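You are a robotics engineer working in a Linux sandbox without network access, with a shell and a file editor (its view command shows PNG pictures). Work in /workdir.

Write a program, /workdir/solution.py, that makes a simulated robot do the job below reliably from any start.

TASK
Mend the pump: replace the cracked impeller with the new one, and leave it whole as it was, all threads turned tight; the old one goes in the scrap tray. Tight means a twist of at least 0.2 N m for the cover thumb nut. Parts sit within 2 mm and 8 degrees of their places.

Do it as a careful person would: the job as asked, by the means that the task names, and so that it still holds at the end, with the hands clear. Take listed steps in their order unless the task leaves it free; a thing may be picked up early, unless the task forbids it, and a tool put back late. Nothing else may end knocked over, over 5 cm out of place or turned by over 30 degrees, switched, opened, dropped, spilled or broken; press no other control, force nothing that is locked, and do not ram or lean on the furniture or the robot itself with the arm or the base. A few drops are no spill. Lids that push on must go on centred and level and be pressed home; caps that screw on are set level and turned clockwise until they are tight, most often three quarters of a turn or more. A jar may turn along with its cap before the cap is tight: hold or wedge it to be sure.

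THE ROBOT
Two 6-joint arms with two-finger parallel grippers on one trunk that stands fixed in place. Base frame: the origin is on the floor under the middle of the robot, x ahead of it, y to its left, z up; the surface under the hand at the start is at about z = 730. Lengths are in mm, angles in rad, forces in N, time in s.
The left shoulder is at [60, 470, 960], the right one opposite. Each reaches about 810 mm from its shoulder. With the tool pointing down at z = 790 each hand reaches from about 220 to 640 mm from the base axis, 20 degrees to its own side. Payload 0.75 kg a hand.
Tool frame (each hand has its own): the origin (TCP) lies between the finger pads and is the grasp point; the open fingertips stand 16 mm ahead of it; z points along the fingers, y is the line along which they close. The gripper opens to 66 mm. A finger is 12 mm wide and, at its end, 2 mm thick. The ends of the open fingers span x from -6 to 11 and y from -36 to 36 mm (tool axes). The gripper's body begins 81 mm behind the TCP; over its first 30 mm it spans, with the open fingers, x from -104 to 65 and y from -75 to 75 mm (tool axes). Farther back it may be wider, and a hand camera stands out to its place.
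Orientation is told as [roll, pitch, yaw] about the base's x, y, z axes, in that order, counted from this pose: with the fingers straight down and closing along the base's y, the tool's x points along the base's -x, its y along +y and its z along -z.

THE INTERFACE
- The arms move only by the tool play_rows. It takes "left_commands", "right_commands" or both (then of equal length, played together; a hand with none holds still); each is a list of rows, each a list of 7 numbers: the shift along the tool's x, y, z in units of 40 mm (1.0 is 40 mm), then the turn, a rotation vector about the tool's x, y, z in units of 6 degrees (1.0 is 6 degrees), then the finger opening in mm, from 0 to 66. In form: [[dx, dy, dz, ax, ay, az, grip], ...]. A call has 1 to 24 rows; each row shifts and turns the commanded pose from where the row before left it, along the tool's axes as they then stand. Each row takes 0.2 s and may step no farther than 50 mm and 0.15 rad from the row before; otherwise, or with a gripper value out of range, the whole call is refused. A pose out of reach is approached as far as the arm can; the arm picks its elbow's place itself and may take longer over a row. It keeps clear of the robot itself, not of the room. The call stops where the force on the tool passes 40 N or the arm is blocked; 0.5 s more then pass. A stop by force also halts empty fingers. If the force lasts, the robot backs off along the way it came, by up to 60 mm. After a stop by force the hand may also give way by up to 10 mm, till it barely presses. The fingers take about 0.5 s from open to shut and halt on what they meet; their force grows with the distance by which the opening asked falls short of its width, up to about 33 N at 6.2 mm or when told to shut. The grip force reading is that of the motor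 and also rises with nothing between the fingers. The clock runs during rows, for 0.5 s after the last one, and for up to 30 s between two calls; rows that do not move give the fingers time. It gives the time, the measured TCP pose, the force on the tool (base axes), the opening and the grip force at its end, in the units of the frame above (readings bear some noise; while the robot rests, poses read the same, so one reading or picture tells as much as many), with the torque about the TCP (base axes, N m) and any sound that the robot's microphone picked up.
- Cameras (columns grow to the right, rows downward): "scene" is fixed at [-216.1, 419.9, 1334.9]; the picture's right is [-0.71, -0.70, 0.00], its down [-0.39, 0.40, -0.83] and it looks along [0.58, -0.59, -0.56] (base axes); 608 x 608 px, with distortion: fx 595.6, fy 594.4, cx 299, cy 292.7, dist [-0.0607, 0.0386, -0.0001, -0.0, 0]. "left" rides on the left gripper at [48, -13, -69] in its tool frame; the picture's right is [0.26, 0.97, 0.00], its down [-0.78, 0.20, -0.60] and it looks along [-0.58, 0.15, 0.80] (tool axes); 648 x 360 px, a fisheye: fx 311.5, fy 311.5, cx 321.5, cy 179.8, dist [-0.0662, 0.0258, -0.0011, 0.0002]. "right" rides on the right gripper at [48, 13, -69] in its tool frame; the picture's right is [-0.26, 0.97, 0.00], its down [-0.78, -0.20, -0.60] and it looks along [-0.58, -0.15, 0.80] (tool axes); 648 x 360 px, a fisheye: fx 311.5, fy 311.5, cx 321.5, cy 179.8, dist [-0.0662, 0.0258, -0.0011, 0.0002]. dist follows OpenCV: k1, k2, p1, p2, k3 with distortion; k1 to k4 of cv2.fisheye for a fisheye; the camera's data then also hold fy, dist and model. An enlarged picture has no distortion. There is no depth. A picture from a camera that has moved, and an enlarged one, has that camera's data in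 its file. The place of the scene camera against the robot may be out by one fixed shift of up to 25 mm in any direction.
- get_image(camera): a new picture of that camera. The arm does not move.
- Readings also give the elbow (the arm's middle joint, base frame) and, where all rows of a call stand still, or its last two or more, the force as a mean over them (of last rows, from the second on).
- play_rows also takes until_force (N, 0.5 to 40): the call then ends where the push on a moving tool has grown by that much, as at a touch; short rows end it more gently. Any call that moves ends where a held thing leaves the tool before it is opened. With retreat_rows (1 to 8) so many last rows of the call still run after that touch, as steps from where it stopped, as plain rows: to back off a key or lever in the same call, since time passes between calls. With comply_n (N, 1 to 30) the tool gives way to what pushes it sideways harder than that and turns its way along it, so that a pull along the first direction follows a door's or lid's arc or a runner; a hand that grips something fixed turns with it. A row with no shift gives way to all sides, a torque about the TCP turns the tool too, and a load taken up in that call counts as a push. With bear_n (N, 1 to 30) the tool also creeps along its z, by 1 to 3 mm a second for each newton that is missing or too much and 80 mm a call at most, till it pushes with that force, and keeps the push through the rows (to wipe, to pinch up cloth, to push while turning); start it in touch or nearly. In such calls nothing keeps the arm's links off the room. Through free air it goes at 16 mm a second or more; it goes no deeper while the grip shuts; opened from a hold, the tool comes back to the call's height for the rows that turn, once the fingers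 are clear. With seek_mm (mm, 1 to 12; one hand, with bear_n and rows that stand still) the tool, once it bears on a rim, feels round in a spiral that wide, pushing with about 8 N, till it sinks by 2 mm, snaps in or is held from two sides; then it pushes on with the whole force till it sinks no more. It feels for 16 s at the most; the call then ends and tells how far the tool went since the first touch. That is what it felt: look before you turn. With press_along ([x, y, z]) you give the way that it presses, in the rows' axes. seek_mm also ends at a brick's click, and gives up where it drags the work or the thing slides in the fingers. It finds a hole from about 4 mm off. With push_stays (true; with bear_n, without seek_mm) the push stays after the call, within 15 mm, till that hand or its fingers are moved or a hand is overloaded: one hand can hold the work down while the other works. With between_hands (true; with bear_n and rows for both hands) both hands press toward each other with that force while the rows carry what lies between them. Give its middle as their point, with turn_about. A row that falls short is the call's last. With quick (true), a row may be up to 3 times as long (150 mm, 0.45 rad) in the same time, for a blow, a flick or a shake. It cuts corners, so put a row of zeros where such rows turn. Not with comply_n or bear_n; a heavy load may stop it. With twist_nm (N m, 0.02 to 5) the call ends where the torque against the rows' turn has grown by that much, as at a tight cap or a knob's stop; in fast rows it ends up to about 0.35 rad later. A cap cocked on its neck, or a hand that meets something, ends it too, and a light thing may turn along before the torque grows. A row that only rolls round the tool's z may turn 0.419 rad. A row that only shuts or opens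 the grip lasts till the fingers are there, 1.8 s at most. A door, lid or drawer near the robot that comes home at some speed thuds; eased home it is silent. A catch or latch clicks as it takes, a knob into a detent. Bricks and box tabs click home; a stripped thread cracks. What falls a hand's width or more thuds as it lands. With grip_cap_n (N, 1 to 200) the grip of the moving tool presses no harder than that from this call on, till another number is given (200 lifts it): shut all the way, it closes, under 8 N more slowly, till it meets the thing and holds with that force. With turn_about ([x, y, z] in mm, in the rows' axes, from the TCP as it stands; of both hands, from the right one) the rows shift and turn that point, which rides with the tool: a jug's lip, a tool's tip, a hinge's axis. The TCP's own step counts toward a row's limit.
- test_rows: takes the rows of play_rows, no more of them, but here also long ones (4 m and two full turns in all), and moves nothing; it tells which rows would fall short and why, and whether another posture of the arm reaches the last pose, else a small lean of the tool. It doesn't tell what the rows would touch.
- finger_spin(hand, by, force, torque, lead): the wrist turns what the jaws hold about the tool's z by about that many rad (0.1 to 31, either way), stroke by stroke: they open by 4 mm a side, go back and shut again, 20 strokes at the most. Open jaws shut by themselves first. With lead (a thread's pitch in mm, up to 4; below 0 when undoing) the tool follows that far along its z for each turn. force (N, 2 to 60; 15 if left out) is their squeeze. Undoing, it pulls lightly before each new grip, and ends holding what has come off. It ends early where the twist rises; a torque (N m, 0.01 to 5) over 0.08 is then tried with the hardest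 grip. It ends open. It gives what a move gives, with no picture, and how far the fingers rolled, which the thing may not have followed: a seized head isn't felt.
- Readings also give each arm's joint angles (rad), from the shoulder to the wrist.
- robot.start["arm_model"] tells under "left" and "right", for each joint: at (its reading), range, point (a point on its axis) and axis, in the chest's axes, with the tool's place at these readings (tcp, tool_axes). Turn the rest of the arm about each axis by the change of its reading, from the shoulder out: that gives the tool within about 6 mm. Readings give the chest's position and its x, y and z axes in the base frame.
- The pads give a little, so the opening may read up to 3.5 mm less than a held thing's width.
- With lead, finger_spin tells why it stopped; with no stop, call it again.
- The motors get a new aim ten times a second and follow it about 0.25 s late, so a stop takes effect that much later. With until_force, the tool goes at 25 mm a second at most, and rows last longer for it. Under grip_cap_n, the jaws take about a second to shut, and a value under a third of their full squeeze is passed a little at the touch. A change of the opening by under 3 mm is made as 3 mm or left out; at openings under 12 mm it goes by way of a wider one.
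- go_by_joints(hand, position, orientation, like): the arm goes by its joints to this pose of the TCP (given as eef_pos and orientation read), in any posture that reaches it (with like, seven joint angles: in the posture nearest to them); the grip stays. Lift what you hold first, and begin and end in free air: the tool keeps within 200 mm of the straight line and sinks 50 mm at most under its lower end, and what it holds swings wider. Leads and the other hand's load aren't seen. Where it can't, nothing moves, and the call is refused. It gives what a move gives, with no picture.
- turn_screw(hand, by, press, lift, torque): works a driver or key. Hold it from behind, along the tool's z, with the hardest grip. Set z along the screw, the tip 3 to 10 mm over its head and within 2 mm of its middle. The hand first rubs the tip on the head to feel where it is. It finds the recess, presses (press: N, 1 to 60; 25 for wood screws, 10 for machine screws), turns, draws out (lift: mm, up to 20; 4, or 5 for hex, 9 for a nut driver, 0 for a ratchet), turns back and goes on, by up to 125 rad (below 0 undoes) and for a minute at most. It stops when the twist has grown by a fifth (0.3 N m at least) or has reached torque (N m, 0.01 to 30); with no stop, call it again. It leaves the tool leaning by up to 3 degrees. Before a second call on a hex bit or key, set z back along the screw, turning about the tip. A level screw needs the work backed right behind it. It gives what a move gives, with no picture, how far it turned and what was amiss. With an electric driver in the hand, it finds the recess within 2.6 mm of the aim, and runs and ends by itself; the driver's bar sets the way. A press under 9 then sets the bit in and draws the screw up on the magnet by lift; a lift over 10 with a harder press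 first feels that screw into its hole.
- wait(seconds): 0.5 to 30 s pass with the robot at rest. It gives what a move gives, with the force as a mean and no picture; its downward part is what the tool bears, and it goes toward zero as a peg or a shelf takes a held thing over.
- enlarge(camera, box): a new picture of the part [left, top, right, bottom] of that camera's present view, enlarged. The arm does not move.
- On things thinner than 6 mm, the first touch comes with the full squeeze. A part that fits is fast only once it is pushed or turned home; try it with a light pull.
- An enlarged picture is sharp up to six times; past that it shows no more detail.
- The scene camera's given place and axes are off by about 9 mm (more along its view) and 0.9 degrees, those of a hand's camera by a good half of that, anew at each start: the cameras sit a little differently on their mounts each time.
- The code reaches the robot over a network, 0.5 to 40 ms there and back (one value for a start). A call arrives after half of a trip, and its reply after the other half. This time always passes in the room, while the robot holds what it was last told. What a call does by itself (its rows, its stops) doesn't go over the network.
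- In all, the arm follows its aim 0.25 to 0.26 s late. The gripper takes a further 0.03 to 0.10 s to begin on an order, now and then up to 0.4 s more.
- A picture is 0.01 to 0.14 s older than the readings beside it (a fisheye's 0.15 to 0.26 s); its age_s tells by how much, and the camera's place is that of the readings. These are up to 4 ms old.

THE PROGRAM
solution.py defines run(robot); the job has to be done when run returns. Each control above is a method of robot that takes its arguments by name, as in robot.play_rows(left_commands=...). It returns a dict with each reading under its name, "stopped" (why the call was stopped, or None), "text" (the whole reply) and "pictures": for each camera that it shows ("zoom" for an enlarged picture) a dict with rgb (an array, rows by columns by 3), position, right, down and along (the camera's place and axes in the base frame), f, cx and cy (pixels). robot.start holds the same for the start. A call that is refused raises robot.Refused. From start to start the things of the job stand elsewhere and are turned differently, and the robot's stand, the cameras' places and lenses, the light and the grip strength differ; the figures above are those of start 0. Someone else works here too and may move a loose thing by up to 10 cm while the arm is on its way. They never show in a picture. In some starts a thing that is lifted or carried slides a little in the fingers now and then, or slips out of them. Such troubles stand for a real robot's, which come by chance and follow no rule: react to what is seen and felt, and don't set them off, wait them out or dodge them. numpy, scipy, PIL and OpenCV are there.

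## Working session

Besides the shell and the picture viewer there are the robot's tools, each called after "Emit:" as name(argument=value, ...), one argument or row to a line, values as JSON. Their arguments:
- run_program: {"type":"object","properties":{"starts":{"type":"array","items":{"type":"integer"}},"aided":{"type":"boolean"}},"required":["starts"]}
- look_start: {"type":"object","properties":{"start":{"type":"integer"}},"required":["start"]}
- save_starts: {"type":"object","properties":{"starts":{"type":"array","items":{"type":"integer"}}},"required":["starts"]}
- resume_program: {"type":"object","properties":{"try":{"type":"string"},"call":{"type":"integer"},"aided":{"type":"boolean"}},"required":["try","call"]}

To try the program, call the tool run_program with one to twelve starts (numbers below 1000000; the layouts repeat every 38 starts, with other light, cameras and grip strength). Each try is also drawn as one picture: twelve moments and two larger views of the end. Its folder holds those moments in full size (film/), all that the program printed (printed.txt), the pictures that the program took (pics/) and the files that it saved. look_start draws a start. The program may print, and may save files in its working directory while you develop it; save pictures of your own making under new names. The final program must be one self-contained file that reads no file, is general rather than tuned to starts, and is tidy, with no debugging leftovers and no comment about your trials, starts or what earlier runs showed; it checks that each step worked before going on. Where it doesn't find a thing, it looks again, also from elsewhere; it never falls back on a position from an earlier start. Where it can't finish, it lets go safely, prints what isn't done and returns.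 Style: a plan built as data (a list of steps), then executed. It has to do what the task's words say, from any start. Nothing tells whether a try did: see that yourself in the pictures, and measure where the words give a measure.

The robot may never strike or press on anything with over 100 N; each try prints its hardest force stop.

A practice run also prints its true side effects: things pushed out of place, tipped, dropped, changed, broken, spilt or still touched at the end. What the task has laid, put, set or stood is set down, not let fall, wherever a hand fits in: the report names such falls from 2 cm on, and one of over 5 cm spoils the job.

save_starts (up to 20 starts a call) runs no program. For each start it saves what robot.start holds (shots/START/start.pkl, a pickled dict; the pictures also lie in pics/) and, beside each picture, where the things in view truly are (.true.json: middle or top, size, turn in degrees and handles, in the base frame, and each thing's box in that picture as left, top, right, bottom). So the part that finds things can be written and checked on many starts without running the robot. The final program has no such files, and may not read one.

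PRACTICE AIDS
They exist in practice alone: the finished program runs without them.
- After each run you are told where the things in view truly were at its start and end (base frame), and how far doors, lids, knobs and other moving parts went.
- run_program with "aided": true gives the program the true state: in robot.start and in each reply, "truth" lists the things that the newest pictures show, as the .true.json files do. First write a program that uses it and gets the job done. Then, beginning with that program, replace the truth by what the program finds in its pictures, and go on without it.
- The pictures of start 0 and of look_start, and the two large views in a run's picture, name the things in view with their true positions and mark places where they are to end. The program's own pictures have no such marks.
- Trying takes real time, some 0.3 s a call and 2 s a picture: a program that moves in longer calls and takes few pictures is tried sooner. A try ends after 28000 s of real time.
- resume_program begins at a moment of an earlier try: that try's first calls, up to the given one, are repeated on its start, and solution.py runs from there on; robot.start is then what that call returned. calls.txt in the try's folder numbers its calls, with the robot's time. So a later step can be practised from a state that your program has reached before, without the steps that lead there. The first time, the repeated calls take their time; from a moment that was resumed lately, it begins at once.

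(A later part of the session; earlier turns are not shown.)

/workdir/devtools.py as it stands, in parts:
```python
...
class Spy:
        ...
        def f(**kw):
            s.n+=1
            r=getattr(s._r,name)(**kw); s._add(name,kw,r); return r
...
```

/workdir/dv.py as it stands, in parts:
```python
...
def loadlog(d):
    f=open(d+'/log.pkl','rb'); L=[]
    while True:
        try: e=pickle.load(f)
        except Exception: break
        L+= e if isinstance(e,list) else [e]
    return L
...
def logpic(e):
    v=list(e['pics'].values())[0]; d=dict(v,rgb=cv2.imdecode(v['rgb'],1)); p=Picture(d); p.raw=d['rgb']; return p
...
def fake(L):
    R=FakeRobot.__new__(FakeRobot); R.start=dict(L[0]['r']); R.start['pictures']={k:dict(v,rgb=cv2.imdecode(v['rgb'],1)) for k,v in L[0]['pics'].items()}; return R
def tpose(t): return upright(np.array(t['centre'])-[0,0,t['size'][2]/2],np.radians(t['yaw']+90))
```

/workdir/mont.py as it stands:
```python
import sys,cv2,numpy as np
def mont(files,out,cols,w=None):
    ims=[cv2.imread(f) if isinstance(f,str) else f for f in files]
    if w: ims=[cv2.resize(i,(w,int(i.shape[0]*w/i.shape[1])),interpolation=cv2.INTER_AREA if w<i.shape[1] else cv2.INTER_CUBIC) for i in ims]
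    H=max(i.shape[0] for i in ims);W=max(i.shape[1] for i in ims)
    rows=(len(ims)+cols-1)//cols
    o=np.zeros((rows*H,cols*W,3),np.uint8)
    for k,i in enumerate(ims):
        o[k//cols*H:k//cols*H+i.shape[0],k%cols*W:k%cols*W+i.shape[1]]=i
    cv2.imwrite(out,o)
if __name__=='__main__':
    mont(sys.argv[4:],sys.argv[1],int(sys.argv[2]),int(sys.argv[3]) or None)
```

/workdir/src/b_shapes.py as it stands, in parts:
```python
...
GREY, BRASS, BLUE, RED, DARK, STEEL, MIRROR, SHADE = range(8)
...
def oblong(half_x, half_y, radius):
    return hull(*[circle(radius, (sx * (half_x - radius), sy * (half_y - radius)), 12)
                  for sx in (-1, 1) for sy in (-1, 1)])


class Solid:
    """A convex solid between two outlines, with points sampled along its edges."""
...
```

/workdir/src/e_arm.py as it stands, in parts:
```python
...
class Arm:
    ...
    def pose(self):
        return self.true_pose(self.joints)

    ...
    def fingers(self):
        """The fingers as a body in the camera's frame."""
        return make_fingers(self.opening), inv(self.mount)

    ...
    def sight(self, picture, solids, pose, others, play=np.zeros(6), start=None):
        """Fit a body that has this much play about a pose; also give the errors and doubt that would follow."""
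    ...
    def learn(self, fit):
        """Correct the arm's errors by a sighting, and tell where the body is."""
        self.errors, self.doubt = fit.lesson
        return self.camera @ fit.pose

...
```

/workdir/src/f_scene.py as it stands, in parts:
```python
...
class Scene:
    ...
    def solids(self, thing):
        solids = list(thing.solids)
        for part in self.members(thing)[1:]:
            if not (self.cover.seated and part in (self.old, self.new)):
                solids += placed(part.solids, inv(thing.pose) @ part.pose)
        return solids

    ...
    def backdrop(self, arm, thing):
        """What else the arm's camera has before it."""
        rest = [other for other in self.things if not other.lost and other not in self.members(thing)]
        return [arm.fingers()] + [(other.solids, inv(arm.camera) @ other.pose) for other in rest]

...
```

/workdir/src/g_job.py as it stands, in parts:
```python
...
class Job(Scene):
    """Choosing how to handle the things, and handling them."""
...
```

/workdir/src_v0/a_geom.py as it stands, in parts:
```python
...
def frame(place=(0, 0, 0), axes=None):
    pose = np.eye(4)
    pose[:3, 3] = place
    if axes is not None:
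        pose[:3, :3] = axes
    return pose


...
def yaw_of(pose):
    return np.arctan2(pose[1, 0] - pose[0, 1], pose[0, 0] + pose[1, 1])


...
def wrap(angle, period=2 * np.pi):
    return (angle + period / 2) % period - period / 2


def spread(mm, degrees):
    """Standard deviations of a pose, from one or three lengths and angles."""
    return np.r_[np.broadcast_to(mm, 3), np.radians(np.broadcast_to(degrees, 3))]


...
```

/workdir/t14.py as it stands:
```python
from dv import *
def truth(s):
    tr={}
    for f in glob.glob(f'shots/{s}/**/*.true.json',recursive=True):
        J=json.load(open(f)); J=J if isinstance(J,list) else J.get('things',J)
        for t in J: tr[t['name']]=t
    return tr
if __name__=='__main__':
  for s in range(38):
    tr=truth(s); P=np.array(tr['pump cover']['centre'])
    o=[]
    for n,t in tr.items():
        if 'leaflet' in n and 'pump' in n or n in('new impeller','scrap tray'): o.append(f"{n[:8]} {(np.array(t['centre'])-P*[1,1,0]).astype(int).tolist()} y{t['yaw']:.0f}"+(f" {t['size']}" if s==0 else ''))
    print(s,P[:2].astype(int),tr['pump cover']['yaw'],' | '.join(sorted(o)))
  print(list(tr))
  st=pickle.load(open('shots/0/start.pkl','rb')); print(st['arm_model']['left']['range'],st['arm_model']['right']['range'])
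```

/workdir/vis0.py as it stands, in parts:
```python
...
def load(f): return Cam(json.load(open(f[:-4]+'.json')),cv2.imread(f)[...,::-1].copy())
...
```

Emit:
run_program(
  starts=[0,1,7,8,25,31,34,36,14,22,23,3],
  aided=true,
)

```text
start 0: the program ran to its end; ended at 72 s after 33 calls; force stops 0; side effects: none; picture: runs/021_start0/film.png
truly, at the start (base frame, mm): new impeller middle [271.0, -202.0, 752.0], turned 128.0 degrees; pump cover middle [350.0, 45.0, 821.0], turned -90.0 degrees; cover thumb nut middle [350.0, 99.0, 822.0], turned -90.0 degrees; cover thumb nut middle [350.0, -9.0, 822.0], turned -90.0 degrees; pump scrap top [340.0, 195.0, 734.0], turned -90.0 degrees; scrap tray middle [340.0, 195.0, 741.0], turned -90.0 degrees; leaflet middle [639.0, 18.0, 856.0], turned -82.0 degrees; black lead boot middle [425.0, -381.0, 754.0], turned 0.0 degrees; black coil lead middle [540.0, -381.0, 752.0]
truly, at the end (base frame, mm): new impeller middle [271.0, -202.0, 752.0], turned 128.0 degrees; pump cover middle [350.0, 45.0, 821.0], turned -90.0 degrees; cover thumb nut middle [350.0, 99.0, 822.0], turned -90.0 degrees; cover thumb nut middle [350.0, -9.0, 822.0], turned -90.0 degrees; pump scrap top [340.0, 195.0, 734.0], turned -90.0 degrees; scrap tray middle [340.0, 195.0, 741.0], turned -90.0 degrees; black lead boot middle [425.0, -381.0, 754.0], turned 0.0 degrees; red lead boot middle [425.0, -443.0, 754.0], turned 0.0 degrees
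The pump is mended.

start 1: the program ran to its end; ended at 41 s after 17 calls; force stops 0; side effects: none; picture: runs/021_start1/film.png
truly, at the start (base frame, mm): new impeller middle [301.0, -92.0, 752.0], turned 128.0 degrees; pump cover middle [450.0, -5.0, 821.0], turned -90.0 degrees; cover thumb nut middle [450.0, 49.0, 822.0], turned -90.0 degrees; cover thumb nut middle [450.0, -59.0, 822.0], turned -90.0 degrees; pump scrap top [427.0, 122.0, 734.0], turned -88.0 degrees; scrap tray middle [427.0, 122.0, 741.0], turned -88.0 degrees
truly, at the end (base frame, mm): new impeller middle [301.0, -92.0, 752.0], turned 128.0 degrees; pump cover middle [450.0, -5.0, 821.0], turned -90.0 degrees; cover thumb nut middle [450.0, 49.0, 822.0], turned -90.0 degrees; cover thumb nut middle [450.0, -59.0, 822.0], turned -90.0 degrees; pump scrap top [427.0, 122.0, 734.0], turned -88.0 degrees; scrap tray middle [427.0, 122.0, 741.0], turned -88.0 degrees; leaflet middle [736.0, -41.0, 856.0], turned -100.0 degrees; black lead boot middle [525.0, -431.0, 754.0], turned 0.0 degrees; red lead boot middle [525.0, -493.0, 754.0], turned 0.0 degrees; red lead boot middle [525.0, -555.0, 754.0], turned 0.0 degrees
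The pump is mended.

start 7: the program ran to its end; ended at 46 s after 24 calls; force stops 0; side effects: none; picture: runs/021_start7/film.png
truly, at the start (base frame, mm): new impeller middle [315.0, -167.0, 752.0], turned -31.0 degrees; pump cover middle [450.0, -105.0, 821.0], turned -90.0 degrees; cover thumb nut middle [450.0, -51.0, 822.0], turned -90.0 degrees; cover thumb nut middle [450.0, -159.0, 822.0], turned -90.0 degrees; pump scrap top [486.0, 41.0, 734.0], turned -52.0 degrees; scrap tray middle [486.0, 41.0, 741.0], turned -52.0 degrees; black lead boot middle [525.0, -531.0, 754.0], turned 0.0 degrees
truly, at the end (base frame, mm): new impeller middle [315.0, -167.0, 752.0], turned -31.0 degrees; pump cover middle [450.0, -105.0, 821.0], turned -90.0 degrees; cover thumb nut middle [450.0, -51.0, 822.0], turned -90.0 degrees; cover thumb nut middle [450.0, -159.0, 822.0], turned -90.0 degrees; pump scrap top [486.0, 41.0, 734.0], turned -52.0 degrees; scrap tray middle [486.0, 41.0, 741.0], turned -52.0 degrees; black lead boot middle [525.0, -531.0, 754.0], turned 0.0 degrees; red lead boot middle [525.0, -593.0, 754.0], turned 0.0 degrees
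The pump is mended.

start 8: the program ran to its end; ended at 46 s after 20 calls; force stops 0; side effects: none; picture: runs/021_start8/film.png
truly, at the start (base frame, mm): new impeller middle [473.0, -46.0, 752.0], turned -53.0 degrees; pump cover middle [500.0, 95.0, 821.0], turned -90.0 degrees; cover thumb nut middle [500.0, 149.0, 822.0], turned -90.0 degrees; cover thumb nut middle [500.0, 41.0, 822.0], turned -90.0 degrees; pump scrap top [542.0, 236.0, 734.0], turned 84.0 degrees; black lead boot middle [575.0, -331.0, 754.0], turned 0.0 degrees; scrap tray middle [542.0, 236.0, 741.0], turned 84.0 degrees
truly, at the end (base frame, mm): new impeller middle [473.0, -46.0, 752.0], turned -53.0 degrees; pump cover middle [500.0, 95.0, 821.0], turned -90.0 degrees; cover thumb nut middle [500.0, 149.0, 822.0], turned -90.0 degrees; cover thumb nut middle [500.0, 41.0, 822.0], turned -90.0 degrees; pump scrap top [542.0, 236.0, 734.0], turned 84.0 degrees; scrap tray middle [542.0, 236.0, 741.0], turned 84.0 degrees; black lead boot middle [575.0, -331.0, 754.0], turned 0.0 degrees; leaflet middle [818.0, 13.0, 856.0], turned -101.0 degrees; red lead boot middle [575.0, -393.0, 754.0], turned 0.0 degrees; black coil lead middle [690.0, -331.0, 752.0]
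The pump is mended.

start 25: the program ran to its end; ended at 35 s after 17 calls; force stops 0; side effects: none; picture: runs/021_start25/film.png
truly, at the start (base frame, mm): new impeller middle [432.0, 88.0, 752.0], turned 145.0 degrees; pump cover middle [350.0, 45.0, 821.0], turned -90.0 degrees; cover thumb nut middle [350.0, 99.0, 822.0], turned -90.0 degrees; cover thumb nut middle [350.0, -9.0, 822.0], turned -90.0 degrees; pump scrap top [340.0, 195.0, 734.0], turned -90.0 degrees; scrap tray middle [340.0, 195.0, 741.0], turned -90.0 degrees; leaflet middle [656.0, -66.0, 856.0], turned -102.0 degrees
truly, at the end (base frame, mm): new impeller middle [432.0, 88.0, 752.0], turned 145.0 degrees; pump cover middle [350.0, 45.0, 821.0], turned -90.0 degrees; cover thumb nut middle [350.0, 99.0, 822.0], turned -90.0 degrees; cover thumb nut middle [350.0, -9.0, 822.0], turned -90.0 degrees; pump scrap top [340.0, 195.0, 734.0], turned -90.0 degrees; scrap tray middle [340.0, 195.0, 741.0], turned -90.0 degrees; leaflet middle [656.0, -66.0, 856.0], turned -102.0 degrees; black lead boot middle [425.0, -381.0, 754.0], turned 0.0 degrees
The pump is mended.

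start 31: the program ran to its end; ended at 39 s after 17 calls; force stops 0; side effects: none; picture: runs/021_start31/film.png
truly, at the start (base frame, mm): new impeller middle [338.0, -43.0, 752.0], turned 22.0 degrees; pump cover middle [400.0, 145.0, 821.0], turned -90.0 degrees; cover thumb nut middle [400.0, 199.0, 822.0], turned -90.0 degrees; cover thumb nut middle [400.0, 91.0, 822.0], turned -90.0 degrees; pump scrap top [390.0, 295.0, 734.0], turned -90.0 degrees; scrap tray middle [390.0, 295.0, 741.0], turned -90.0 degrees
truly, at the end (base frame, mm): new impeller middle [338.0, -43.0, 752.0], turned 22.0 degrees; pump cover middle [400.0, 145.0, 821.0], turned -90.0 degrees; cover thumb nut middle [400.0, 199.0, 822.0], turned -90.0 degrees; cover thumb nut middle [400.0, 91.0, 822.0], turned -90.0 degrees; pump scrap top [390.0, 295.0, 734.0], turned -90.0 degrees; scrap tray middle [390.0, 295.0, 741.0], turned -90.0 degrees; leaflet middle [688.0, 40.0, 856.0], turned -108.0 degrees; black lead boot middle [475.0, -281.0, 754.0], turned 0.0 degrees; red lead boot middle [475.0, -343.0, 754.0], turned 0.0 degrees; black coil lead middle [590.0, -281.0, 752.0]
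The pump is mended.

start 34: the program ran to its end; ended at 48 s after 21 calls; force stops 0; side effects: none; picture: runs/021_start34/film.png
truly, at the start (base frame, mm): new impeller middle [299.0, -46.0, 752.0], turned 11.0 degrees; pump cover middle [450.0, -5.0, 821.0], turned -90.0 degrees; cover thumb nut middle [450.0, 49.0, 822.0], turned -90.0 degrees; cover thumb nut middle [450.0, -59.0, 822.0], turned -90.0 degrees; pump scrap top [440.0, 145.0, 734.0], turned -90.0 degrees; scrap tray middle [440.0, 145.0, 741.0], turned -90.0 degrees; black lead boot middle [525.0, -431.0, 754.0], turned 0.0 degrees
truly, at the end (base frame, mm): new impeller middle [299.0, -46.0, 752.0], turned 11.0 degrees; pump cover middle [450.0, -5.0, 821.0], turned -90.0 degrees; cover thumb nut middle [450.0, 49.0, 822.0], turned -90.0 degrees; cover thumb nut middle [450.0, -59.0, 822.0], turned -90.0 degrees; pump scrap top [440.0, 145.0, 734.0], turned -90.0 degrees; scrap tray middle [440.0, 145.0, 741.0], turned -90.0 degrees; leaflet middle [808.0, -16.0, 856.0], turned -74.0 degrees; black lead boot middle [525.0, -431.0, 754.0], turned 0.0 degrees; red lead boot middle [525.0, -493.0, 754.0], turned 0.0 degrees; red lead boot middle [525.0, -555.0, 754.0], turned 0.0 degrees
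The pump is mended.

start 36: the program ran to its end; ended at 66 s after 29 calls; force stops 0; side effects: none; picture: runs/021_start36/film.png
truly, at the start (base frame, mm): new impeller middle [214.0, 16.0, 752.0], turned -21.0 degrees; pump cover middle [350.0, 45.0, 821.0], turned -90.0 degrees; cover thumb nut middle [350.0, 99.0, 822.0], turned -90.0 degrees; cover thumb nut middle [350.0, -9.0, 822.0], turned -90.0 degrees; pump scrap top [352.0, 198.0, 734.0], turned 144.0 degrees; leaflet middle [624.0, -61.0, 856.0], turned -98.0 degrees; scrap tray middle [352.0, 198.0, 741.0], turned 144.0 degrees; black lead boot middle [425.0, -381.0, 754.0], turned 0.0 degrees
truly, at the end (base frame, mm): new impeller middle [214.0, 16.0, 752.0], turned -21.0 degrees; pump cover middle [350.0, 45.0, 821.0], turned -90.0 degrees; cover thumb nut middle [350.0, 99.0, 822.0], turned -90.0 degrees; cover thumb nut middle [350.0, -9.0, 822.0], turned -90.0 degrees; pump scrap top [352.0, 198.0, 734.0], turned 144.0 degrees; scrap tray middle [352.0, 198.0, 741.0], turned 144.0 degrees; black lead boot middle [425.0, -381.0, 754.0], turned 0.0 degrees; red lead boot middle [425.0, -443.0, 754.0], turned 0.0 degrees; red lead boot middle [425.0, -505.0, 754.0], turned 0.0 degrees; black coil lead middle [540.0, -381.0, 752.0]; red spark plug lead middle [558.0, -443.0, 750.0]; red spark plug lead middle [558.0, -505.0, 750.0]
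The pump is mended.

start 14: the program ran to its end; ended at 40 s after 17 calls; force stops 0; side effects: none; picture: runs/021_start14/film.png
truly, at the start (base frame, mm): new impeller middle [296.0, 128.0, 752.0], turned -105.0 degrees; pump cover middle [400.0, 95.0, 821.0], turned -90.0 degrees; cover thumb nut middle [400.0, 149.0, 822.0], turned -90.0 degrees; cover thumb nut middle [400.0, 41.0, 822.0], turned -90.0 degrees; pump scrap top [446.0, 231.0, 734.0], turned -177.0 degrees; scrap tray middle [446.0, 231.0, 741.0], turned -177.0 degrees
truly, at the end (base frame, mm): new impeller middle [296.0, 128.0, 752.0], turned -105.0 degrees; pump cover middle [400.0, 95.0, 821.0], turned -90.0 degrees; cover thumb nut middle [400.0, 149.0, 822.0], turned -90.0 degrees; cover thumb nut middle [400.0, 41.0, 822.0], turned -90.0 degrees; scrap tray middle [446.0, 231.0, 741.0], turned -177.0 degrees; leaflet middle [693.0, 2.0, 856.0], turned -94.0 degrees; black lead boot middle [475.0, -331.0, 754.0], turned 0.0 degrees; black coil lead middle [590.0, -331.0, 752.0]; red lead boot middle [475.0, -393.0, 754.0], turned 0.0 degrees
The pump is mended.

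start 22: the program ran to its end; ended at 38 s after 17 calls; force stops 0; side effects: none; picture: runs/021_start22/film.png
truly, at the start (base frame, mm): new impeller middle [349.0, -55.0, 752.0], turned 10.0 degrees; pump cover middle [450.0, 95.0, 821.0], turned -90.0 degrees; cover thumb nut middle [450.0, 149.0, 822.0], turned -90.0 degrees; cover thumb nut middle [450.0, 41.0, 822.0], turned -90.0 degrees; pump scrap top [489.0, -95.0, 734.0], turned 61.0 degrees; scrap tray middle [489.0, -95.0, 741.0], turned 61.0 degrees; black lead boot middle [525.0, -331.0, 754.0], turned 0.0 degrees; red lead boot middle [525.0, -393.0, 754.0], turned 0.0 degrees; black coil lead middle [640.0, -331.0, 752.0]
truly, at the end (base frame, mm): new impeller middle [349.0, -55.0, 752.0], turned 10.0 degrees; pump cover middle [450.0, 95.0, 821.0], turned -90.0 degrees; cover thumb nut middle [450.0, 149.0, 822.0], turned -90.0 degrees; cover thumb nut middle [450.0, 41.0, 822.0], turned -90.0 degrees; pump scrap top [489.0, -95.0, 734.0], turned 61.0 degrees; scrap tray middle [489.0, -95.0, 741.0], turned 61.0 degrees; leaflet middle [758.0, 43.0, 856.0], turned -71.0 degrees; black lead boot middle [525.0, -331.0, 754.0], turned 0.0 degrees; black coil lead middle [640.0, -331.0, 752.0]
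The pump is mended.

start 23: the program ran to its end; ended at 38 s after 17 calls; force stops 0; side effects: none; picture: runs/021_start23/film.png
truly, at the start (base frame, mm): new impeller middle [476.0, 199.0, 752.0], turned -74.0 degrees; pump cover middle [350.0, 95.0, 821.0], turned -90.0 degrees; cover thumb nut middle [350.0, 149.0, 822.0], turned -90.0 degrees; cover thumb nut middle [350.0, 41.0, 822.0], turned -90.0 degrees; pump scrap top [353.0, 228.0, 734.0], turned 0.0 degrees; scrap tray middle [353.0, 228.0, 741.0], turned 0.0 degrees; leaflet middle [644.0, 101.0, 856.0], turned -92.0 degrees; black lead boot middle [425.0, -331.0, 754.0], turned 0.0 degrees
truly, at the end (base frame, mm): new impeller middle [476.0, 199.0, 752.0], turned -74.0 degrees; pump cover middle [350.0, 95.0, 821.0], turned -90.0 degrees; cover thumb nut middle [350.0, 149.0, 822.0], turned -90.0 degrees; cover thumb nut middle [350.0, 41.0, 822.0], turned -90.0 degrees; pump scrap top [353.0, 228.0, 734.0], turned 0.0 degrees; scrap tray middle [353.0, 228.0, 741.0], turned 0.0 degrees; leaflet middle [644.0, 101.0, 856.0], turned -92.0 degrees; black lead boot middle [425.0, -331.0, 754.0], turned 0.0 degrees
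The pump is mended.

start 3: the program ran to its end; ended at 36 s after 17 calls; force stops 0; side effects: none; picture: runs/021_start3/film.png
truly, at the start (base frame, mm): new impeller middle [519.0, -143.0, 752.0], turned 23.0 degrees; pump cover middle [450.0, -5.0, 821.0], turned -90.0 degrees; cover thumb nut middle [450.0, 49.0, 822.0], turned -90.0 degrees; cover thumb nut middle [450.0, -59.0, 822.0], turned -90.0 degrees; pump scrap top [357.0, -139.0, 734.0], turned -20.0 degrees; scrap tray middle [357.0, -139.0, 741.0], turned -20.0 degrees; black lead boot middle [525.0, -431.0, 754.0], turned 0.0 degrees; red lead boot middle [525.0, -493.0, 754.0], turned 0.0 degrees; black coil lead middle [640.0, -431.0, 752.0]; leaflet middle [771.0, -98.0, 856.0], turned -77.0 degrees
truly, at the end (base frame, mm): new impeller middle [519.0, -143.0, 752.0], turned 23.0 degrees; pump cover middle [450.0, -5.0, 821.0], turned -90.0 degrees; cover thumb nut middle [450.0, 49.0, 822.0], turned -90.0 degrees; cover thumb nut middle [450.0, -59.0, 822.0], turned -90.0 degrees; pump scrap top [357.0, -139.0, 734.0], turned -20.0 degrees; scrap tray middle [357.0, -139.0, 741.0], turned -20.0 degrees; leaflet middle [771.0, -98.0, 856.0], turned -77.0 degrees; black lead boot middle [525.0, -431.0, 754.0], turned 0.0 degrees; red lead boot middle [525.0, -493.0, 754.0], turned 0.0 degrees; red lead boot middle [525.0, -555.0, 754.0], turned 0.0 degrees
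The pump is mended.
```

```bash
cd /workdir; cat runs/021_start0/dev.txt | cut -c1-200; cat > t18.py <<'E'
from t14 import *
for d in sorted(glob.glob(f'runs/{sys.argv[1]}_*')):
    s=int(d.split('start')[1]); tr=truth(s%38); fs=sorted(glob.glob(d+'/state*.pkl'),key=lambda f:int(f.split('state')[1][:-4]))
    if not fs: print(d,'none'); continue
    st=pickle.load(open(fs[0],'rb')); P=[t['pose'] for t in st['things']]; off=P[0][:3,3]-[*tr['pump cover']['centre'][:2],730]
    o=[f"{n} {(P[i][:3,3]-off-tpose(tr[n])[:3,3]).round(0)} {np.degrees(wrap(yaw_of(P[i])-yaw_of(tpose(tr[n])),per)):.0f}" for i,n,per in((2,'scrap tray',np.pi),(4,'new impeller',np.pi/3))]
    print(s,'pump off',off.round(1),round(np.degrees(yaw_of(P[0])),1),*o,[(a['errors'][6:9].round(0),np.degrees(a['errors'][:6]).round(1)) for a in st['arms']])
E
python t18.py 021
```

```text
[0 0s] l spot pump [332.  64.] OK 0.78/304 arm [ 3.8  4.  -5.5  1.3 -0.9  0.2] (340.5,52.2,730.5 y-4.3 t0.1) 
[0 0s] l spot pump [ 450. -262.] no 0.12/175 arm [ 2.  -6.4 -3.9  1.8 -0.4  1.9] (454.2,-259.8,729.7 y58.5 t0.2) 
[0 0s] l spot pump [ 476. -304.] no 0.15/142 arm [-0.1  0.9  0.4 -0.3  0.1 -0.2] (475.6,-304.2,730.0 y14.4 t0.0) 
[0 0s] l spot pump [322.  16.] no 0.12/219 arm [ 2.5 -7.4  0.1  1.6  0.2  0.1] (326.2,21.8,729.6 y-84.3 t0.1) 
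[4 12s] l spot pump [341.  50.] OK 0.88/467 arm [-1.2 -3.2  2.6  0.5  0.  -0.3] (347.7,49.1,730.0 y-3.9 t0.1) 
[4 12s] l spot pump [385.  72.] no 0.33/483 arm [ 0.4 -4.7  0.8  0.1  0.1 -0.1] (396.9,76.1,730.0 y58.9 t0.0) 
[7 16s] l pump OK 0.87/443 arm [-1.5 -0.8  0.4  0.  -0.2 -3.8]  
[7 16s] l spot new impeller [584.  26.] no 0.26/48 arm [-0.  0.  0.  0.  0.  0.] (595.2,33.0,730.0 y6.2 t0.0) T(271,-202,752 y-142 t0)
[7 16s] l spot new impeller [592.   6.] no 0.14/111 arm [-0.  0.  0.  0.  0. -0.] (613.8,-7.6,730.0 y-7.4 t0.0) T(271,-202,752 y-142 t0)
[7 16s] l spot new impeller [576. -88.] no 0.23/101 arm [-0.  0.  0.  0.  0. -0.] (597.6,-107.4,730.0 y13.5 t0.0) T(271,-202,752 y-142 t0)
[7 16s] l spot new impeller [616. -32.] no 0.14/112 arm [ 0.  0.  0. -0. -0.  0.] (611.7,-15.3,730.0 y-5.3 t0.0) T(271,-202,752 y-142 t0)
[10 23s] l pump OK 0.80/476 arm [ 0.2  0.4  0.6  0.3 -0.2  0.1]  
[10 23s] l spot new impeller [590.  36.] no 0.22/119 arm [-0.  0.  0.  0.  0.  0.] (603.7,32.1,730.0 y6.6 t0.0) T(271,-202,752 y-142 t0)
[10 23s] l spot new impeller [332. 376.] no 0.14/110 arm [ 0.  0.  0.  0. -0.  0.] (331.8,377.8,730.0 y-19.7 t0.0) T(271,-202,752 y-142 t0)
[10 23s] l spot new impeller [330. 354.] no 0.13/110 arm [-0.  0. -0.  0.  0.  0.] (331.9,376.3,730.0 y-22.3 t0.0) T(271,-202,752 y-142 t0)
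[10 23s] l spot new impeller [548. 388.] no 0.00/0 arm [0. 0. 0. 0. 0. 0.] (548.0,388.0,730.0 y0.0 t0.0) T(271,-202,752 y-142 t0)
[10 23s] l spot scrap tray [336. 208.] OK 0.61/122 arm [ 0. -0. -0. -0. -0. -0.] (337.2,201.2,730.0 y-0.1 t0.0) T(340,195,741 y0 t0)
[10 23s] l spot scrap tray [388. 232.] no 0.30/67 arm [-0. -0. -0. -0.  0. -0.] (393.9,232.4,730.0 y91.1 t0.0) T(340,195,741 y0 t0)
[10 23s] l spot scrap tray [284. 184.] no 0.30/104 arm [-0.  0.  0.  0. -0.  0.] (278.6,188.4,730.0 y90.0 t0.0) T(340,195,741 y0 t0)
[10 23s] l spot scrap tray [342. 266.] no 0.30/131 arm [ 0. -0. -0. -0. -0. -0.] (337.2,230.5,730.0 y-0.1 t0.0) T(340,195,741 y0 t0)
[14 34s] r pump OK 0.91/508 arm [-8.9 10.3 -0.1  0.2 -2.1 -0.9]  
[14 34s] r spot new impeller [578. -88.] no 0.26/105 arm [ 0. -0.  0. -0. -0. -0.] (600.3,-103.5,730.0 y21.0 t0.0) T(271,-202,752 y-142 t0)
[14 34s] r spot new impeller [ 552. -110.] no 0.17/117 arm [ 0. -0.  0. -0. -0. -0.] (550.5,-114.6,730.0 y-10.3 t0.0) T(271,-202,752 y-142 t0)
[14 34s] r spot new impeller [ 530. -110.] no 0.18/122 arm [ 0. -0.  0. -0. -0. -0.] (550.1,-114.8,730.0 y-15.7 t0.0) T(271,-202,752 y-142 t0)
[17 41s] r pump OK 0.88/618 arm [ 0.3 -0.5  0.1 -0.1 -0.2 -0.1]  
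[17 41s] r spot new impeller [ 270. -184.] no 0.58/127 arm [ 0.  0. -0.  0. -0.  0.] (268.4,-199.7,730.0 y-21.4 t0.0) T(271,-202,752 y-142 t0)
[17 41s] r spot new impeller [586.  34.] no 0.24/113 arm [-0. -0.  0. -0.  0. -0.] (603.8,32.4,730.0 y9.9 t0.0) T(271,-202,752 y-142 t0)
[17 41s] r spot new impeller [576. -88.] no 0.25/101 arm [-0. -0.  0. -0.  0. -0.] (599.5,-106.3,730.0 y13.5 t0.0) T(271,-202,752 y-142 t0)
[17 41s] r spot new impeller [620. -28.] no 0.15/112 arm [ 0.  0. -0.  0. -0.  0.] (600.5,-20.5,730.0 y32.8 t0.0) T(271,-202,752 y-142 t0)
[21 50s] l pump OK 0.90/65 arm [-0.7  0.8  0.4 -0.4 -0.2 -0.1]  
[21 50s] l spot new impeller [610.  22.] no 0.37/68 arm [-0.1 -0.   0.1 -0.   0.  -0. ] (634.2,3.4,730.0 y0.8 t0.0) T(271,-202,752 y-142 t0)
[21 50s] l spot new impeller [628.  10.] no 0.36/68 arm [-0. -0.  0. -0.  0. -0.] (634.6,3.1,730.0 y9.3 t0.0) T(271,-202,752 y-142 t0)
[25 57s] r pump OK 0.91/81 arm [-0.1 -0.3  0.2  0.2 -0.2 -0. ]  
[25 57s] r spot new impeller [590.   0.] no 0.22/114 arm [-0.  0.  0. -0.  0. -0.] (597.2,-6.5,730.0 y4.1 t0.0) T(271,-202,752 y-142 t0)
[25 57s] r spot new impeller [606.  14.] no 0.30/86 arm [-0.1  0.   0.1 -0.   0.   0. ] (631.8,32.6,730.0 y1.7 t0.0) T(271,-202,752 y-142 t0)
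[29 65s] l pump OK 0.89/270 arm [ 0.1  0.4 -0.3 -0.   0.1 -0.1]  
[29 65s] l spot new impeller [582.  28.] no 0.24/84 arm [-0.1 -0.  -0.   0.   0.  -0. ] (592.2,19.1,730.0 y13.0 t0.0) T(271,-202,752 y-142 t0)
[29 65s] l spot new impeller [590.   8.] no 0.24/85 arm [-0.  0.  0.  0. -0.  0.] (593.8,17.7,730.0 y2.4 t0.0) T(271,-202,752 y-142 t0)
[33 72s] r pump OK 0.81/184 arm [-0.3  1.2 -1.4  0.  -0.1 -0. ]  
[33 72s] r spot new impeller [ 268. -198.] OK 0.86/164 arm [ 0.  -0.1 -0.  -0.   0.   0. ] (269.2,-198.3,730.0 y-21.9 t0.0) T(271,-202,752 y-142 t0)
[33 72s] r spot new impeller [582.  44.] no 0.26/87 arm [-0.1 -0.  -0.  -0.   0.  -0. ] (606.4,47.7,730.0 y11.9 t0.0) T(271,-202,752 y-142 t0)
[33 72s] r spot new impeller [612.  -6.] no 0.21/90 arm [ 0.1  0.1 -0.   0.  -0.   0. ] (602.3,7.3,730.0 y10.5 t0.0) T(271,-202,752 y-142 t0)
[33 72s] DONE find the pump, the new impeller and the scrap tray cpu 28.22
0 pump off [-2.3  4.1  0. ] 0.0 scrap tray [-1.  2. -0.] -0 new impeller [ 0. -0. -0.] 0 [(array([-7.,  4.,  4.]), array([ 0.1,  0.3, -0.5,  0.3, -1.5,  3.9])), (array([-6.,  2.,  0.]), array([ 0.1,  0.3, -0.3, -0.2, -2.3, -0.9]))]
1 pump off [ -2.6 -17.1   0. ] 0.0 scrap tray [ 10. -12.   0.] -89 new impeller [ 1. -0. -0.] -0 [(array([-2., -9.,  1.]), array([ 0.3,  0.2, -0. , -0.7, -0.6, -2.2])), (array([-9., -6.,  2.]), array([ 0.1,  0.8, -0.3, -3. , -2.4, -3.3]))]
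14 pump off [-1.3 -7.3  0. ] 0.0 scrap tray [-1.  1. -0.] -0 new impeller [-1.  1. -0.] -0 [(array([ 0., -3.,  2.]), array([ 0. ,  0.4, -0. , -1.5,  0.8,  0.8])), (array([-3., -0., -1.]), array([ 0.1,  0.2,  0.1, -2.5, -0.1,  0.6]))]
22 pump off [-2.1  3.5  0. ] 0.0 scrap tray [-2. -0.  0.] -0 new impeller [ 0.  0. -0.] 0 [(array([-3.,  4.,  4.]), array([-0. ,  0.4, -0.3,  1.1, -0.8,  0.8])), (array([-3.,  4., -0.]), array([ 0.2,  0.1,  0. , -1.7, -0.5, -0.2]))]
23 pump off [-3.3 -1.2  0. ] 0.0 scrap tray [-1. -0. -0.] 0 new impeller [-0.  2. -0.] -0 [(array([-1.,  5.,  5.]), array([-0.1,  0.5, -0.3,  2.5,  0.2,  0.7])), (array([-4.,  3., -0.]), array([ 0.2,  0.1,  0.1, -2.5,  0.1, -1.5]))]
25 pump off [-1.2  2.4  0. ] 0.0 scrap tray [-1.  2. -0.] 0 new impeller [-0.  0. -0.] -0 [(array([-3.,  3.,  2.]), array([ 0.1,  0.5, -0.3, -0.6, -1.1, -3.2])), (array([-3.,  2., -1.]), array([ 0. ,  0.1, -0.1, -1. , -0.8,  4.4]))]
3 pump off [-1.1 -0.8  0. ] 0.0 scrap tray [-1. -2. -0.] -0 new impeller [-0. -1. -0.] -0 [(array([2., 3., 4.]), array([-0.1,  0.1, -0.1,  2.4,  0.4,  0.3])), (array([ 2., -3.,  2.]), array([-0.1, -0.1, -0.1,  2.9, -0.3, -2.2]))]
31 pump off [2.9 2.3 0. ] 0.0 scrap tray [-0.  2. -0.] -0 new impeller [-0.  0. -0.] 0 [(array([-0.,  3.,  1.]), array([-0.1,  0.1, -0.1,  0.5, -1.2,  1.2])), (array([ 5., -2.,  4.]), array([-0.2, -0.3, -0.2,  3.5, -0.3,  2.6]))]
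34 pump off [-2.8 -0.7  0. ] 0.0 scrap tray [-1.  2. -0.] -0 new impeller [-1. -0. -0.] 0 [(array([-3., -1.,  3.]), array([ 0.1,  0.5, -0.1, -3.3,  0.6, -2.3])), (array([ 0., -1.,  2.]), array([-0. , -0. , -0. ,  0.5,  0.4, -1.3]))]
36 pump off [-6.   2.6  0. ] 0.0 scrap tray [ 1.  1. -0.] -0 new impeller [-0.  1. -0.] 0 [(array([-6.,  3.,  3.]), array([ 0.3,  0.4, -0.2, -0.8, -0.4,  0.5])), (array([-6.,  3.,  1.]), array([ 0.2, -0.1, -0. , -0.5, -0.1, -2. ]))]
7 pump off [-4.8  0.7  0. ] 0.0 scrap tray [-3.  0.  0.] -1 new impeller [84. 37.  0.] 5 [(array([-1.,  4.,  3.]), array([-0.1,  0.2, -0.1,  1.2,  0.3,  1.4])), (array([ 0., -1.,  2.]), array([-0. ,  0.1,  0. ,  1.3,  0.8, -2.2]))]
8 pump off [7.2 2.4 0. ] 0.0 scrap tray [-0.  1. -0.] -0 new impeller [-1.  0. -0.] -0 [(array([1., 4., 0.]), array([ 0.1,  1. ,  0.5,  2.6, -1. , -2.7])), (array([3., 1., 3.]), array([-0.1, -0.2, -0.2,  1.2, -0.7,  2.5]))]
```

```bash
cd /workdir; grep -h "OK" runs/021_start7/dev.txt | cut -c1-200; grep -h "spot new" runs/021_*/dev.txt | awk '{for(i=1;i<=NF;i++) if($i=="OK"||$i=="no"){split($(i+1),a,"/"); if(a[1]>0.42) print $0}}' | cut -c1-70,110-200; grep -h "spot scrap" runs/021_*/dev.txt | awk '{for(i=1;i<=NF;i++) if($i=="OK"||$i=="no"){split($(i+1),a,"/"); if(a[1]>0.42) print $0}}' | cut -c1-62,100-200
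```

```text
[4 8s] l spot pump [ 444. -100.] OK 0.84/360 arm [ 3.8  1.2 -5.4  0.6  0.7 -0.4] (443.1,-105.2,730.0 y-1.2 t0.0) 
[8 16s] r spot pump [ 447. -105.] OK 0.88/517 arm [ 3.3  3.2 -1.6 -1.3  1.1  0.1] (445.2,-104.3,729.9 y-2.0 t0.0) 
[11 19s] r pump OK 0.91/445 arm [-0.  -0.9  0.2  0.1  0.  -2.1]  
[11 19s] r spot scrap tray [482.   6.] OK 0.81/66 arm [-0. -0.  0.  0.  0.  0.] (478.0,41.7,730.0 y37.4 t0.0) T(486,41,741 y38 t0)
[14 28s] r pump OK 0.90/406 arm [ 0.2 -0.6  0.5 -0.5  0.   0.1]  
[18 36s] l pump OK 0.87/549 arm [ 0.7 -3.   3.6  0.3  0.2 -1.3]  
[21 42s] l pump OK 0.88/530 arm [-0.1 -0.   0.3 -0.1  0.2  0. ]  
[24 46s] l pump OK 0.88/332 arm [ 0.1  0.6 -0.1 -0.1 -0.1  0. ]  
[24 46s] l spot new impeller [ 386. -118.] OK 0.72/40 arm [-0.  0. -0. -0. -0.  0.] (393.9,-129.0,730.0 y4.4 t0.0) T(315,-167,752 y59 t0)
[17 41s] r spot new impeller [ 270. -184.] no 0.58/127 arm [ 0.  0. -0.4 t0.0) T(271,-202,752 y-142 t0)
[33 72s] r spot new impeller [ 268. -198.] OK 0.86/164 arm [ 0.  -0.1 0 y-21.9 t0.0) T(271,-202,752 y-142 t0)
[14 35s] l spot new impeller [ 300. -108.] OK 0.84/181 arm [-0.  0. -0.0 t0.0) T(301,-92,752 y-142 t0)
[14 34s] r spot new impeller [294. 118.] OK 0.84/165 arm [ 0. -0. -0. t0.0) T(296,128,752 y-15 t0)
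[7 18s] l spot new impeller [348. -48.] OK 0.90/168 arm [ 0.  0. -0.  0.0) T(349,-55,752 y100 t0)
[7 17s] l spot new impeller [470. 198.] OK 0.91/166 arm [ 0.  0.  0.  .0) T(476,199,752 y16 t0)
[7 13s] l spot new impeller [428.  90.] OK 0.89/204 arm [ 0.  0.  0.  0) T(432,88,752 y-125 t0)
[7 16s] r spot new impeller [ 516. -144.] OK 0.84/186 arm [ 0.  0. -0. t0.0) T(519,-143,752 y113 t0)
[7 17s] l spot new impeller [340. -38.] OK 0.86/143 arm [ 0.  0. -0.  .0) T(338,-43,752 y112 t0)
[18 42s] l spot new impeller [304. -46.] OK 0.73/83 arm [-0. -0. -0. -0.0) T(299,-46,752 y101 t0)
[29 66s] l spot new impeller [208.  20.] OK 0.71/148 arm [ 0.  -0.  -0.2 t0.0) T(214,16,752 y69 t0)
[24 46s] l spot new impeller [ 386. -118.] OK 0.72/40 arm [-0.  0. -0.t0.0) T(315,-167,752 y59 t0)
[13 32s] l spot new impeller [480. -40.] OK 0.86/170 arm [ 0.1 -0.  -036.8 t0.0) T(473,-46,752 y37 t0)
[10 23s] l spot scrap tray [336. 208.] OK 0.61/122 arm [ 0. -0 y-0.1 t0.0) T(340,195,741 y0 t0)
[10 25s] r spot scrap tray [432.  64.] OK 0.96/31 arm [ 0.  0.-87.0 t0.0) T(427,122,741 y2 t0)
[7 15s] l spot scrap tray [456. 226.] OK 0.73/85 arm [-0.  -0.30.0 y92.6 t0.0) T(446,231,741 y-87 t0)
[10 24s] l spot scrap tray [472. -58.] OK 0.93/69 arm [ 0. -0.y-29.0 t0.0) T(489,-95,741 y151 t0)
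[10 24s] l spot scrap tray [338. 244.] OK 0.84/108 arm [ 0. -0 y90.3 t0.0) T(353,228,741 y90 t0)
[10 21s] l spot scrap tray [338. 206.] OK 0.65/140 arm [ 0. -0 y0.1 t0.0) T(340,195,741 y0 t0)
[10 22s] r spot scrap tray [ 364. -150.] OK 0.64/106 arm [-0. 0.0 y69.8 t0.0) T(357,-139,741 y70 t0)
[7 17s] l spot scrap tray [404. 242.] no 0.49/58 arm [ 0.  0. 88.8 t0.0) T(390,295,741 y0 t0)
[10 25s] l spot scrap tray [382. 304.] OK 0.62/103 arm [-0. -0 y-0.3 t0.0) T(390,295,741 y0 t0)
[14 32s] r spot scrap tray [430. 104.] no 0.44/39 arm [-0.  0.y0.3 t0.0) T(440,145,741 y0 t0)
[18 42s] l spot scrap tray [422. 108.] no 0.44/53 arm [-0.  0.y-0.3 t0.0) T(440,145,741 y0 t0)
[21 48s] l spot scrap tray [426. 146.] OK 0.73/129 arm [ 0. -0 y-0.1 t0.0) T(440,145,741 y0 t0)
[10 25s] l spot scrap tray [342. 210.] OK 0.76/112 arm [ 0. -0 y53.6 t0.0) T(352,198,741 y-126 t0)
[11 19s] r spot scrap tray [482.   6.] OK 0.81/66 arm [-0. -0.37.4 t0.0) T(486,41,741 y38 t0)
[7 18s] l spot scrap tray [566. 238.] OK 0.93/85 arm [-0.  -0.30.0 y-6.1 t0.0) T(542,236,741 y174 t0)
```

```bash
cd /workdir; python mont.py v/a.png 2 972 runs/021_start7/fit0024.jpg runs/021_start0/fit0010.jpg runs/021_start0/fit0017.jpg runs/021_start36/fit0029.jpg runs/021_start31/fit0010.jpg runs/021_start3/fit0010.jpg
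```

```text
(no output)
```

View /workdir/v/a.png

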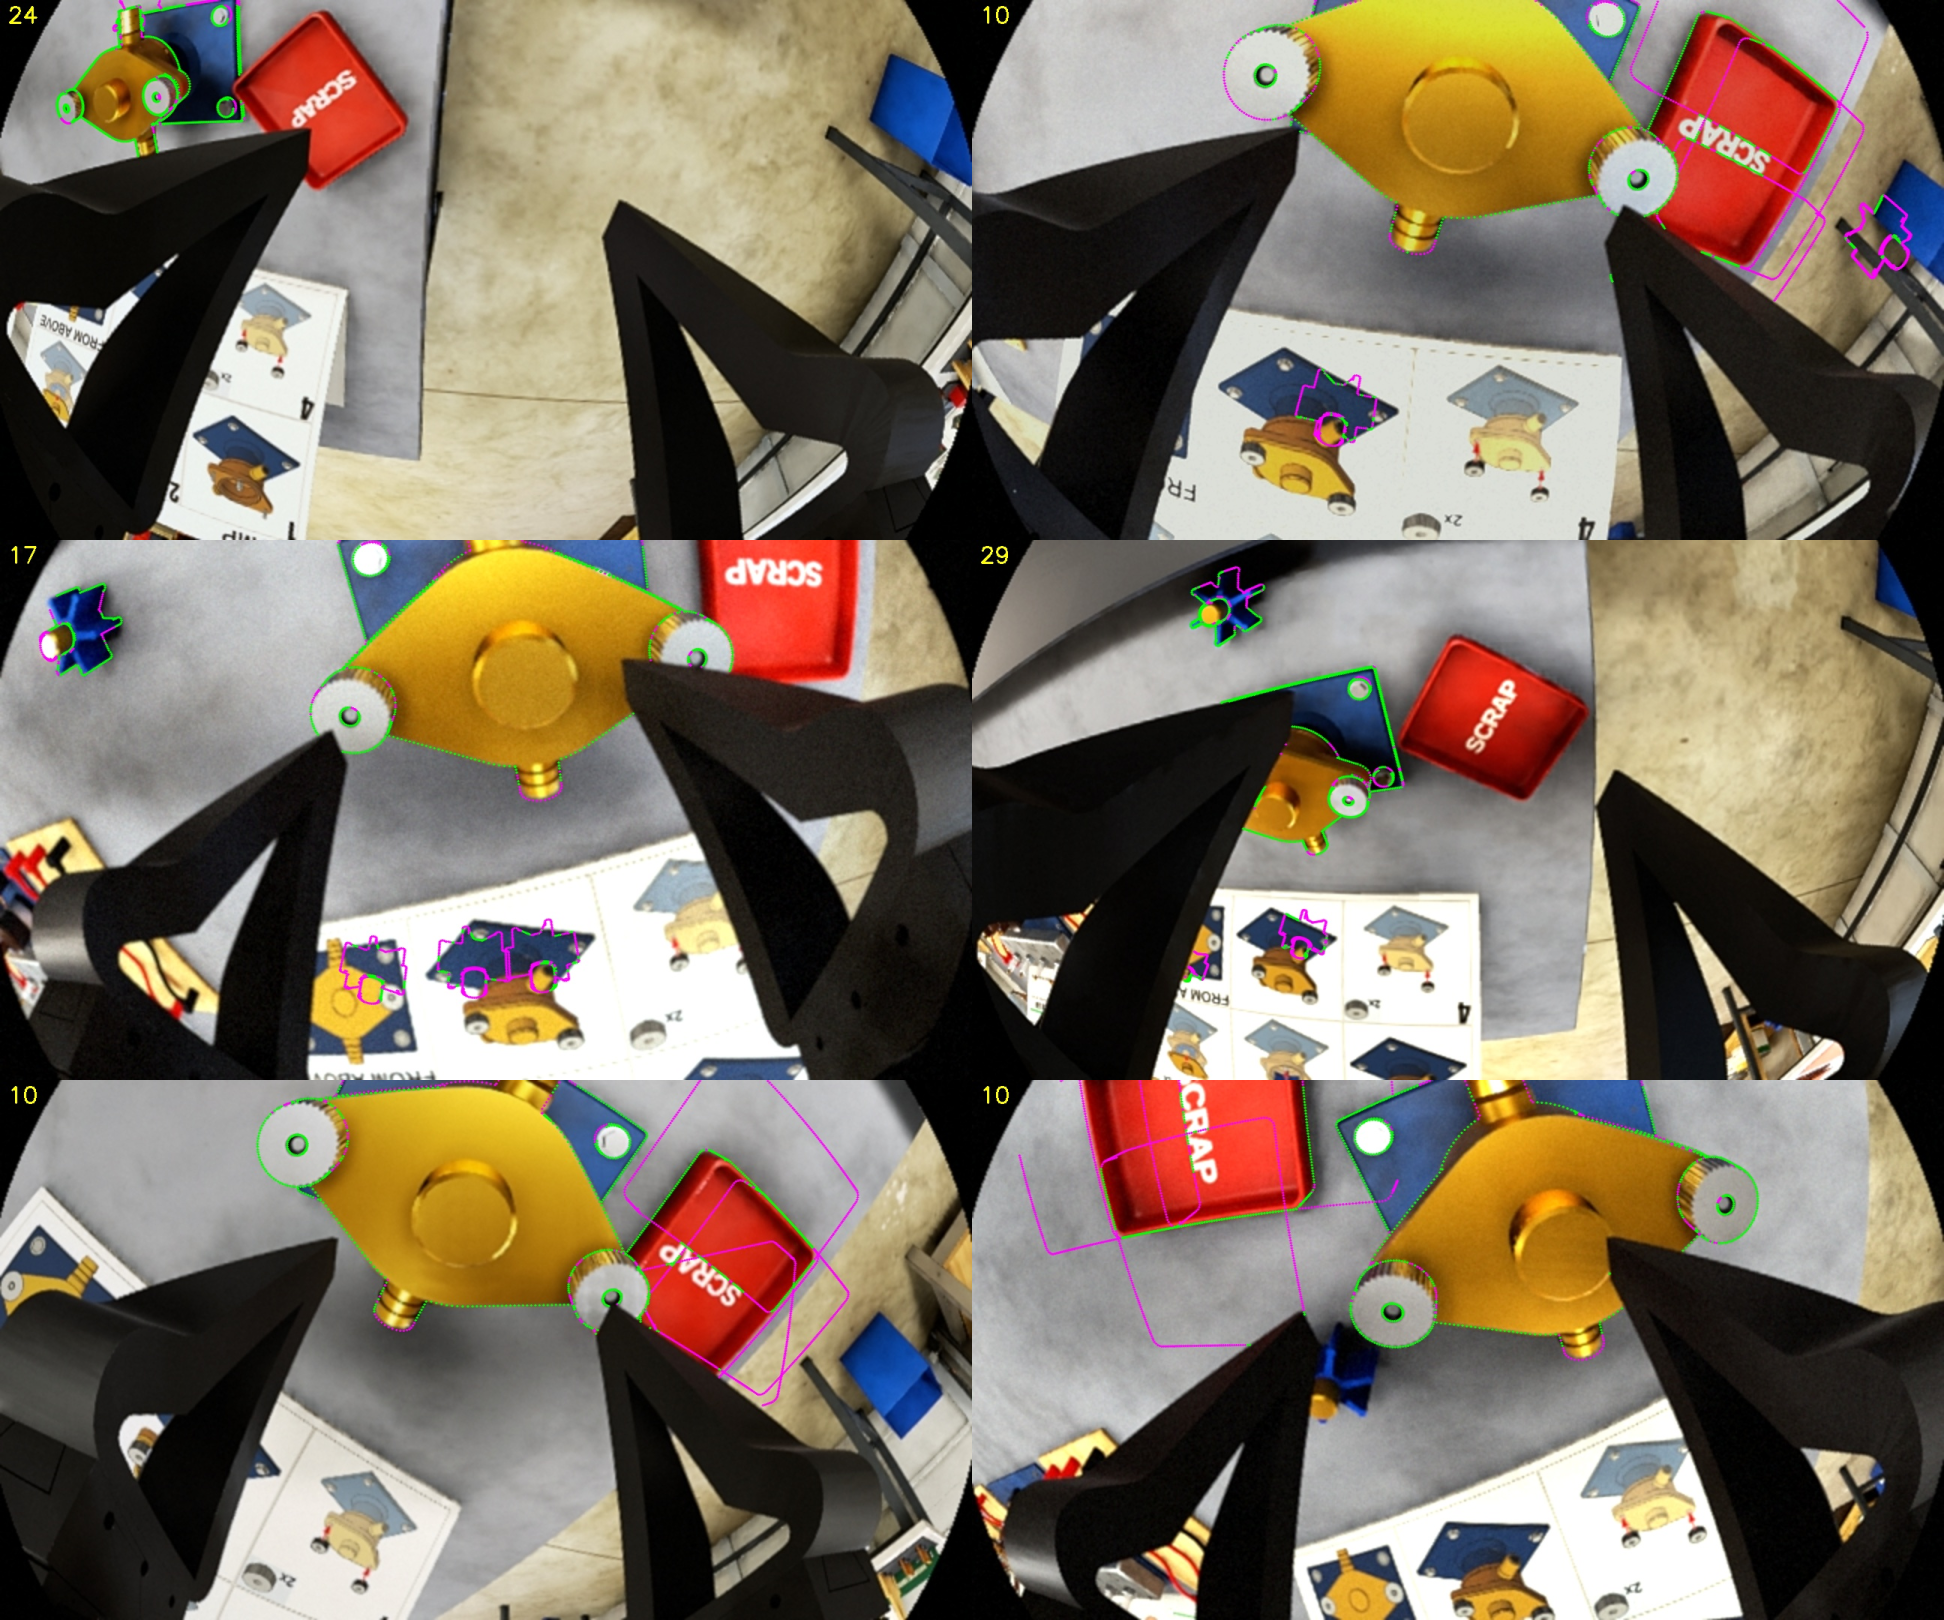

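```bash
cd /workdir; cat >> dv.py <<'E'
def joblog(d):
    L=loadlog(d); job=Job(fake(L)); return {e['n']:e for e in L},job
def at(job,L,n):
    "the job's state when picture n was taken"
    e=L[n]; st=e['state']
    for t,d in zip(job.things,st['things']): vars(t).update(d)
    for a,d in zip(job.arms,st['arms']):
        vars(a).update(d); a.held=next((t for t in job.things if t.name==d['held']),None)
    return job.arms[e['kw']['camera']=='right'],logpic(e)
for _n in('report','report_hold','truth_of','brief','dev_done'): globals()[_n]=lambda *a:''
E
cat > t19.py <<'E'
from t14 import *
res={}
for s in(0,31,3,36,7,25,23,14,8,22,34):
    L,job=joblog(f'runs/021_start{s}'); tr=truth(s)
    for n in [n for n,e in L.items() if e['name']=='get_image'][2:]:
        a,p=at(job,L,n)
        if job.pump.lost: continue
        f=a.sight(p,job.solids(job.pump),job.pump.pose,[a.fingers()])
        if f.support<.6: continue
        a.learn(f); T=frame(job.pump.pose[:3,3]-[*tr['pump cover']['centre'][:2],730])@tpose(tr['scrap tray'])
        for d,e,h in((0,0,22),(2,0,22),(4,0,22),(6,0,22),(4,1,22),(4,0,20)):
            g=a.sight(p,[Solid(RED,oblong(60-d,50-d,6),0,h,oblong(60-e,50-e,6))],T,job.backdrop(a,job.tray),spread((3,3,.3),(.2,.2,5)))
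            if g.seen>60: res.setdefault((d,e,h),[]).append(g.support)
for k,v in res.items(): print(k,len(v),np.mean(v).round(2),np.min(v).round(2))
E
python t19.py
```

```text
(0, 0, 22) 29 0.78 0.59
(2, 0, 22) 28 0.93 0.63
(4, 0, 22) 28 0.88 0.68
(6, 0, 22) 28 0.76 0.57
(4, 1, 22) 28 0.8 0.58
(4, 0, 20) 28 0.76 0.57
```

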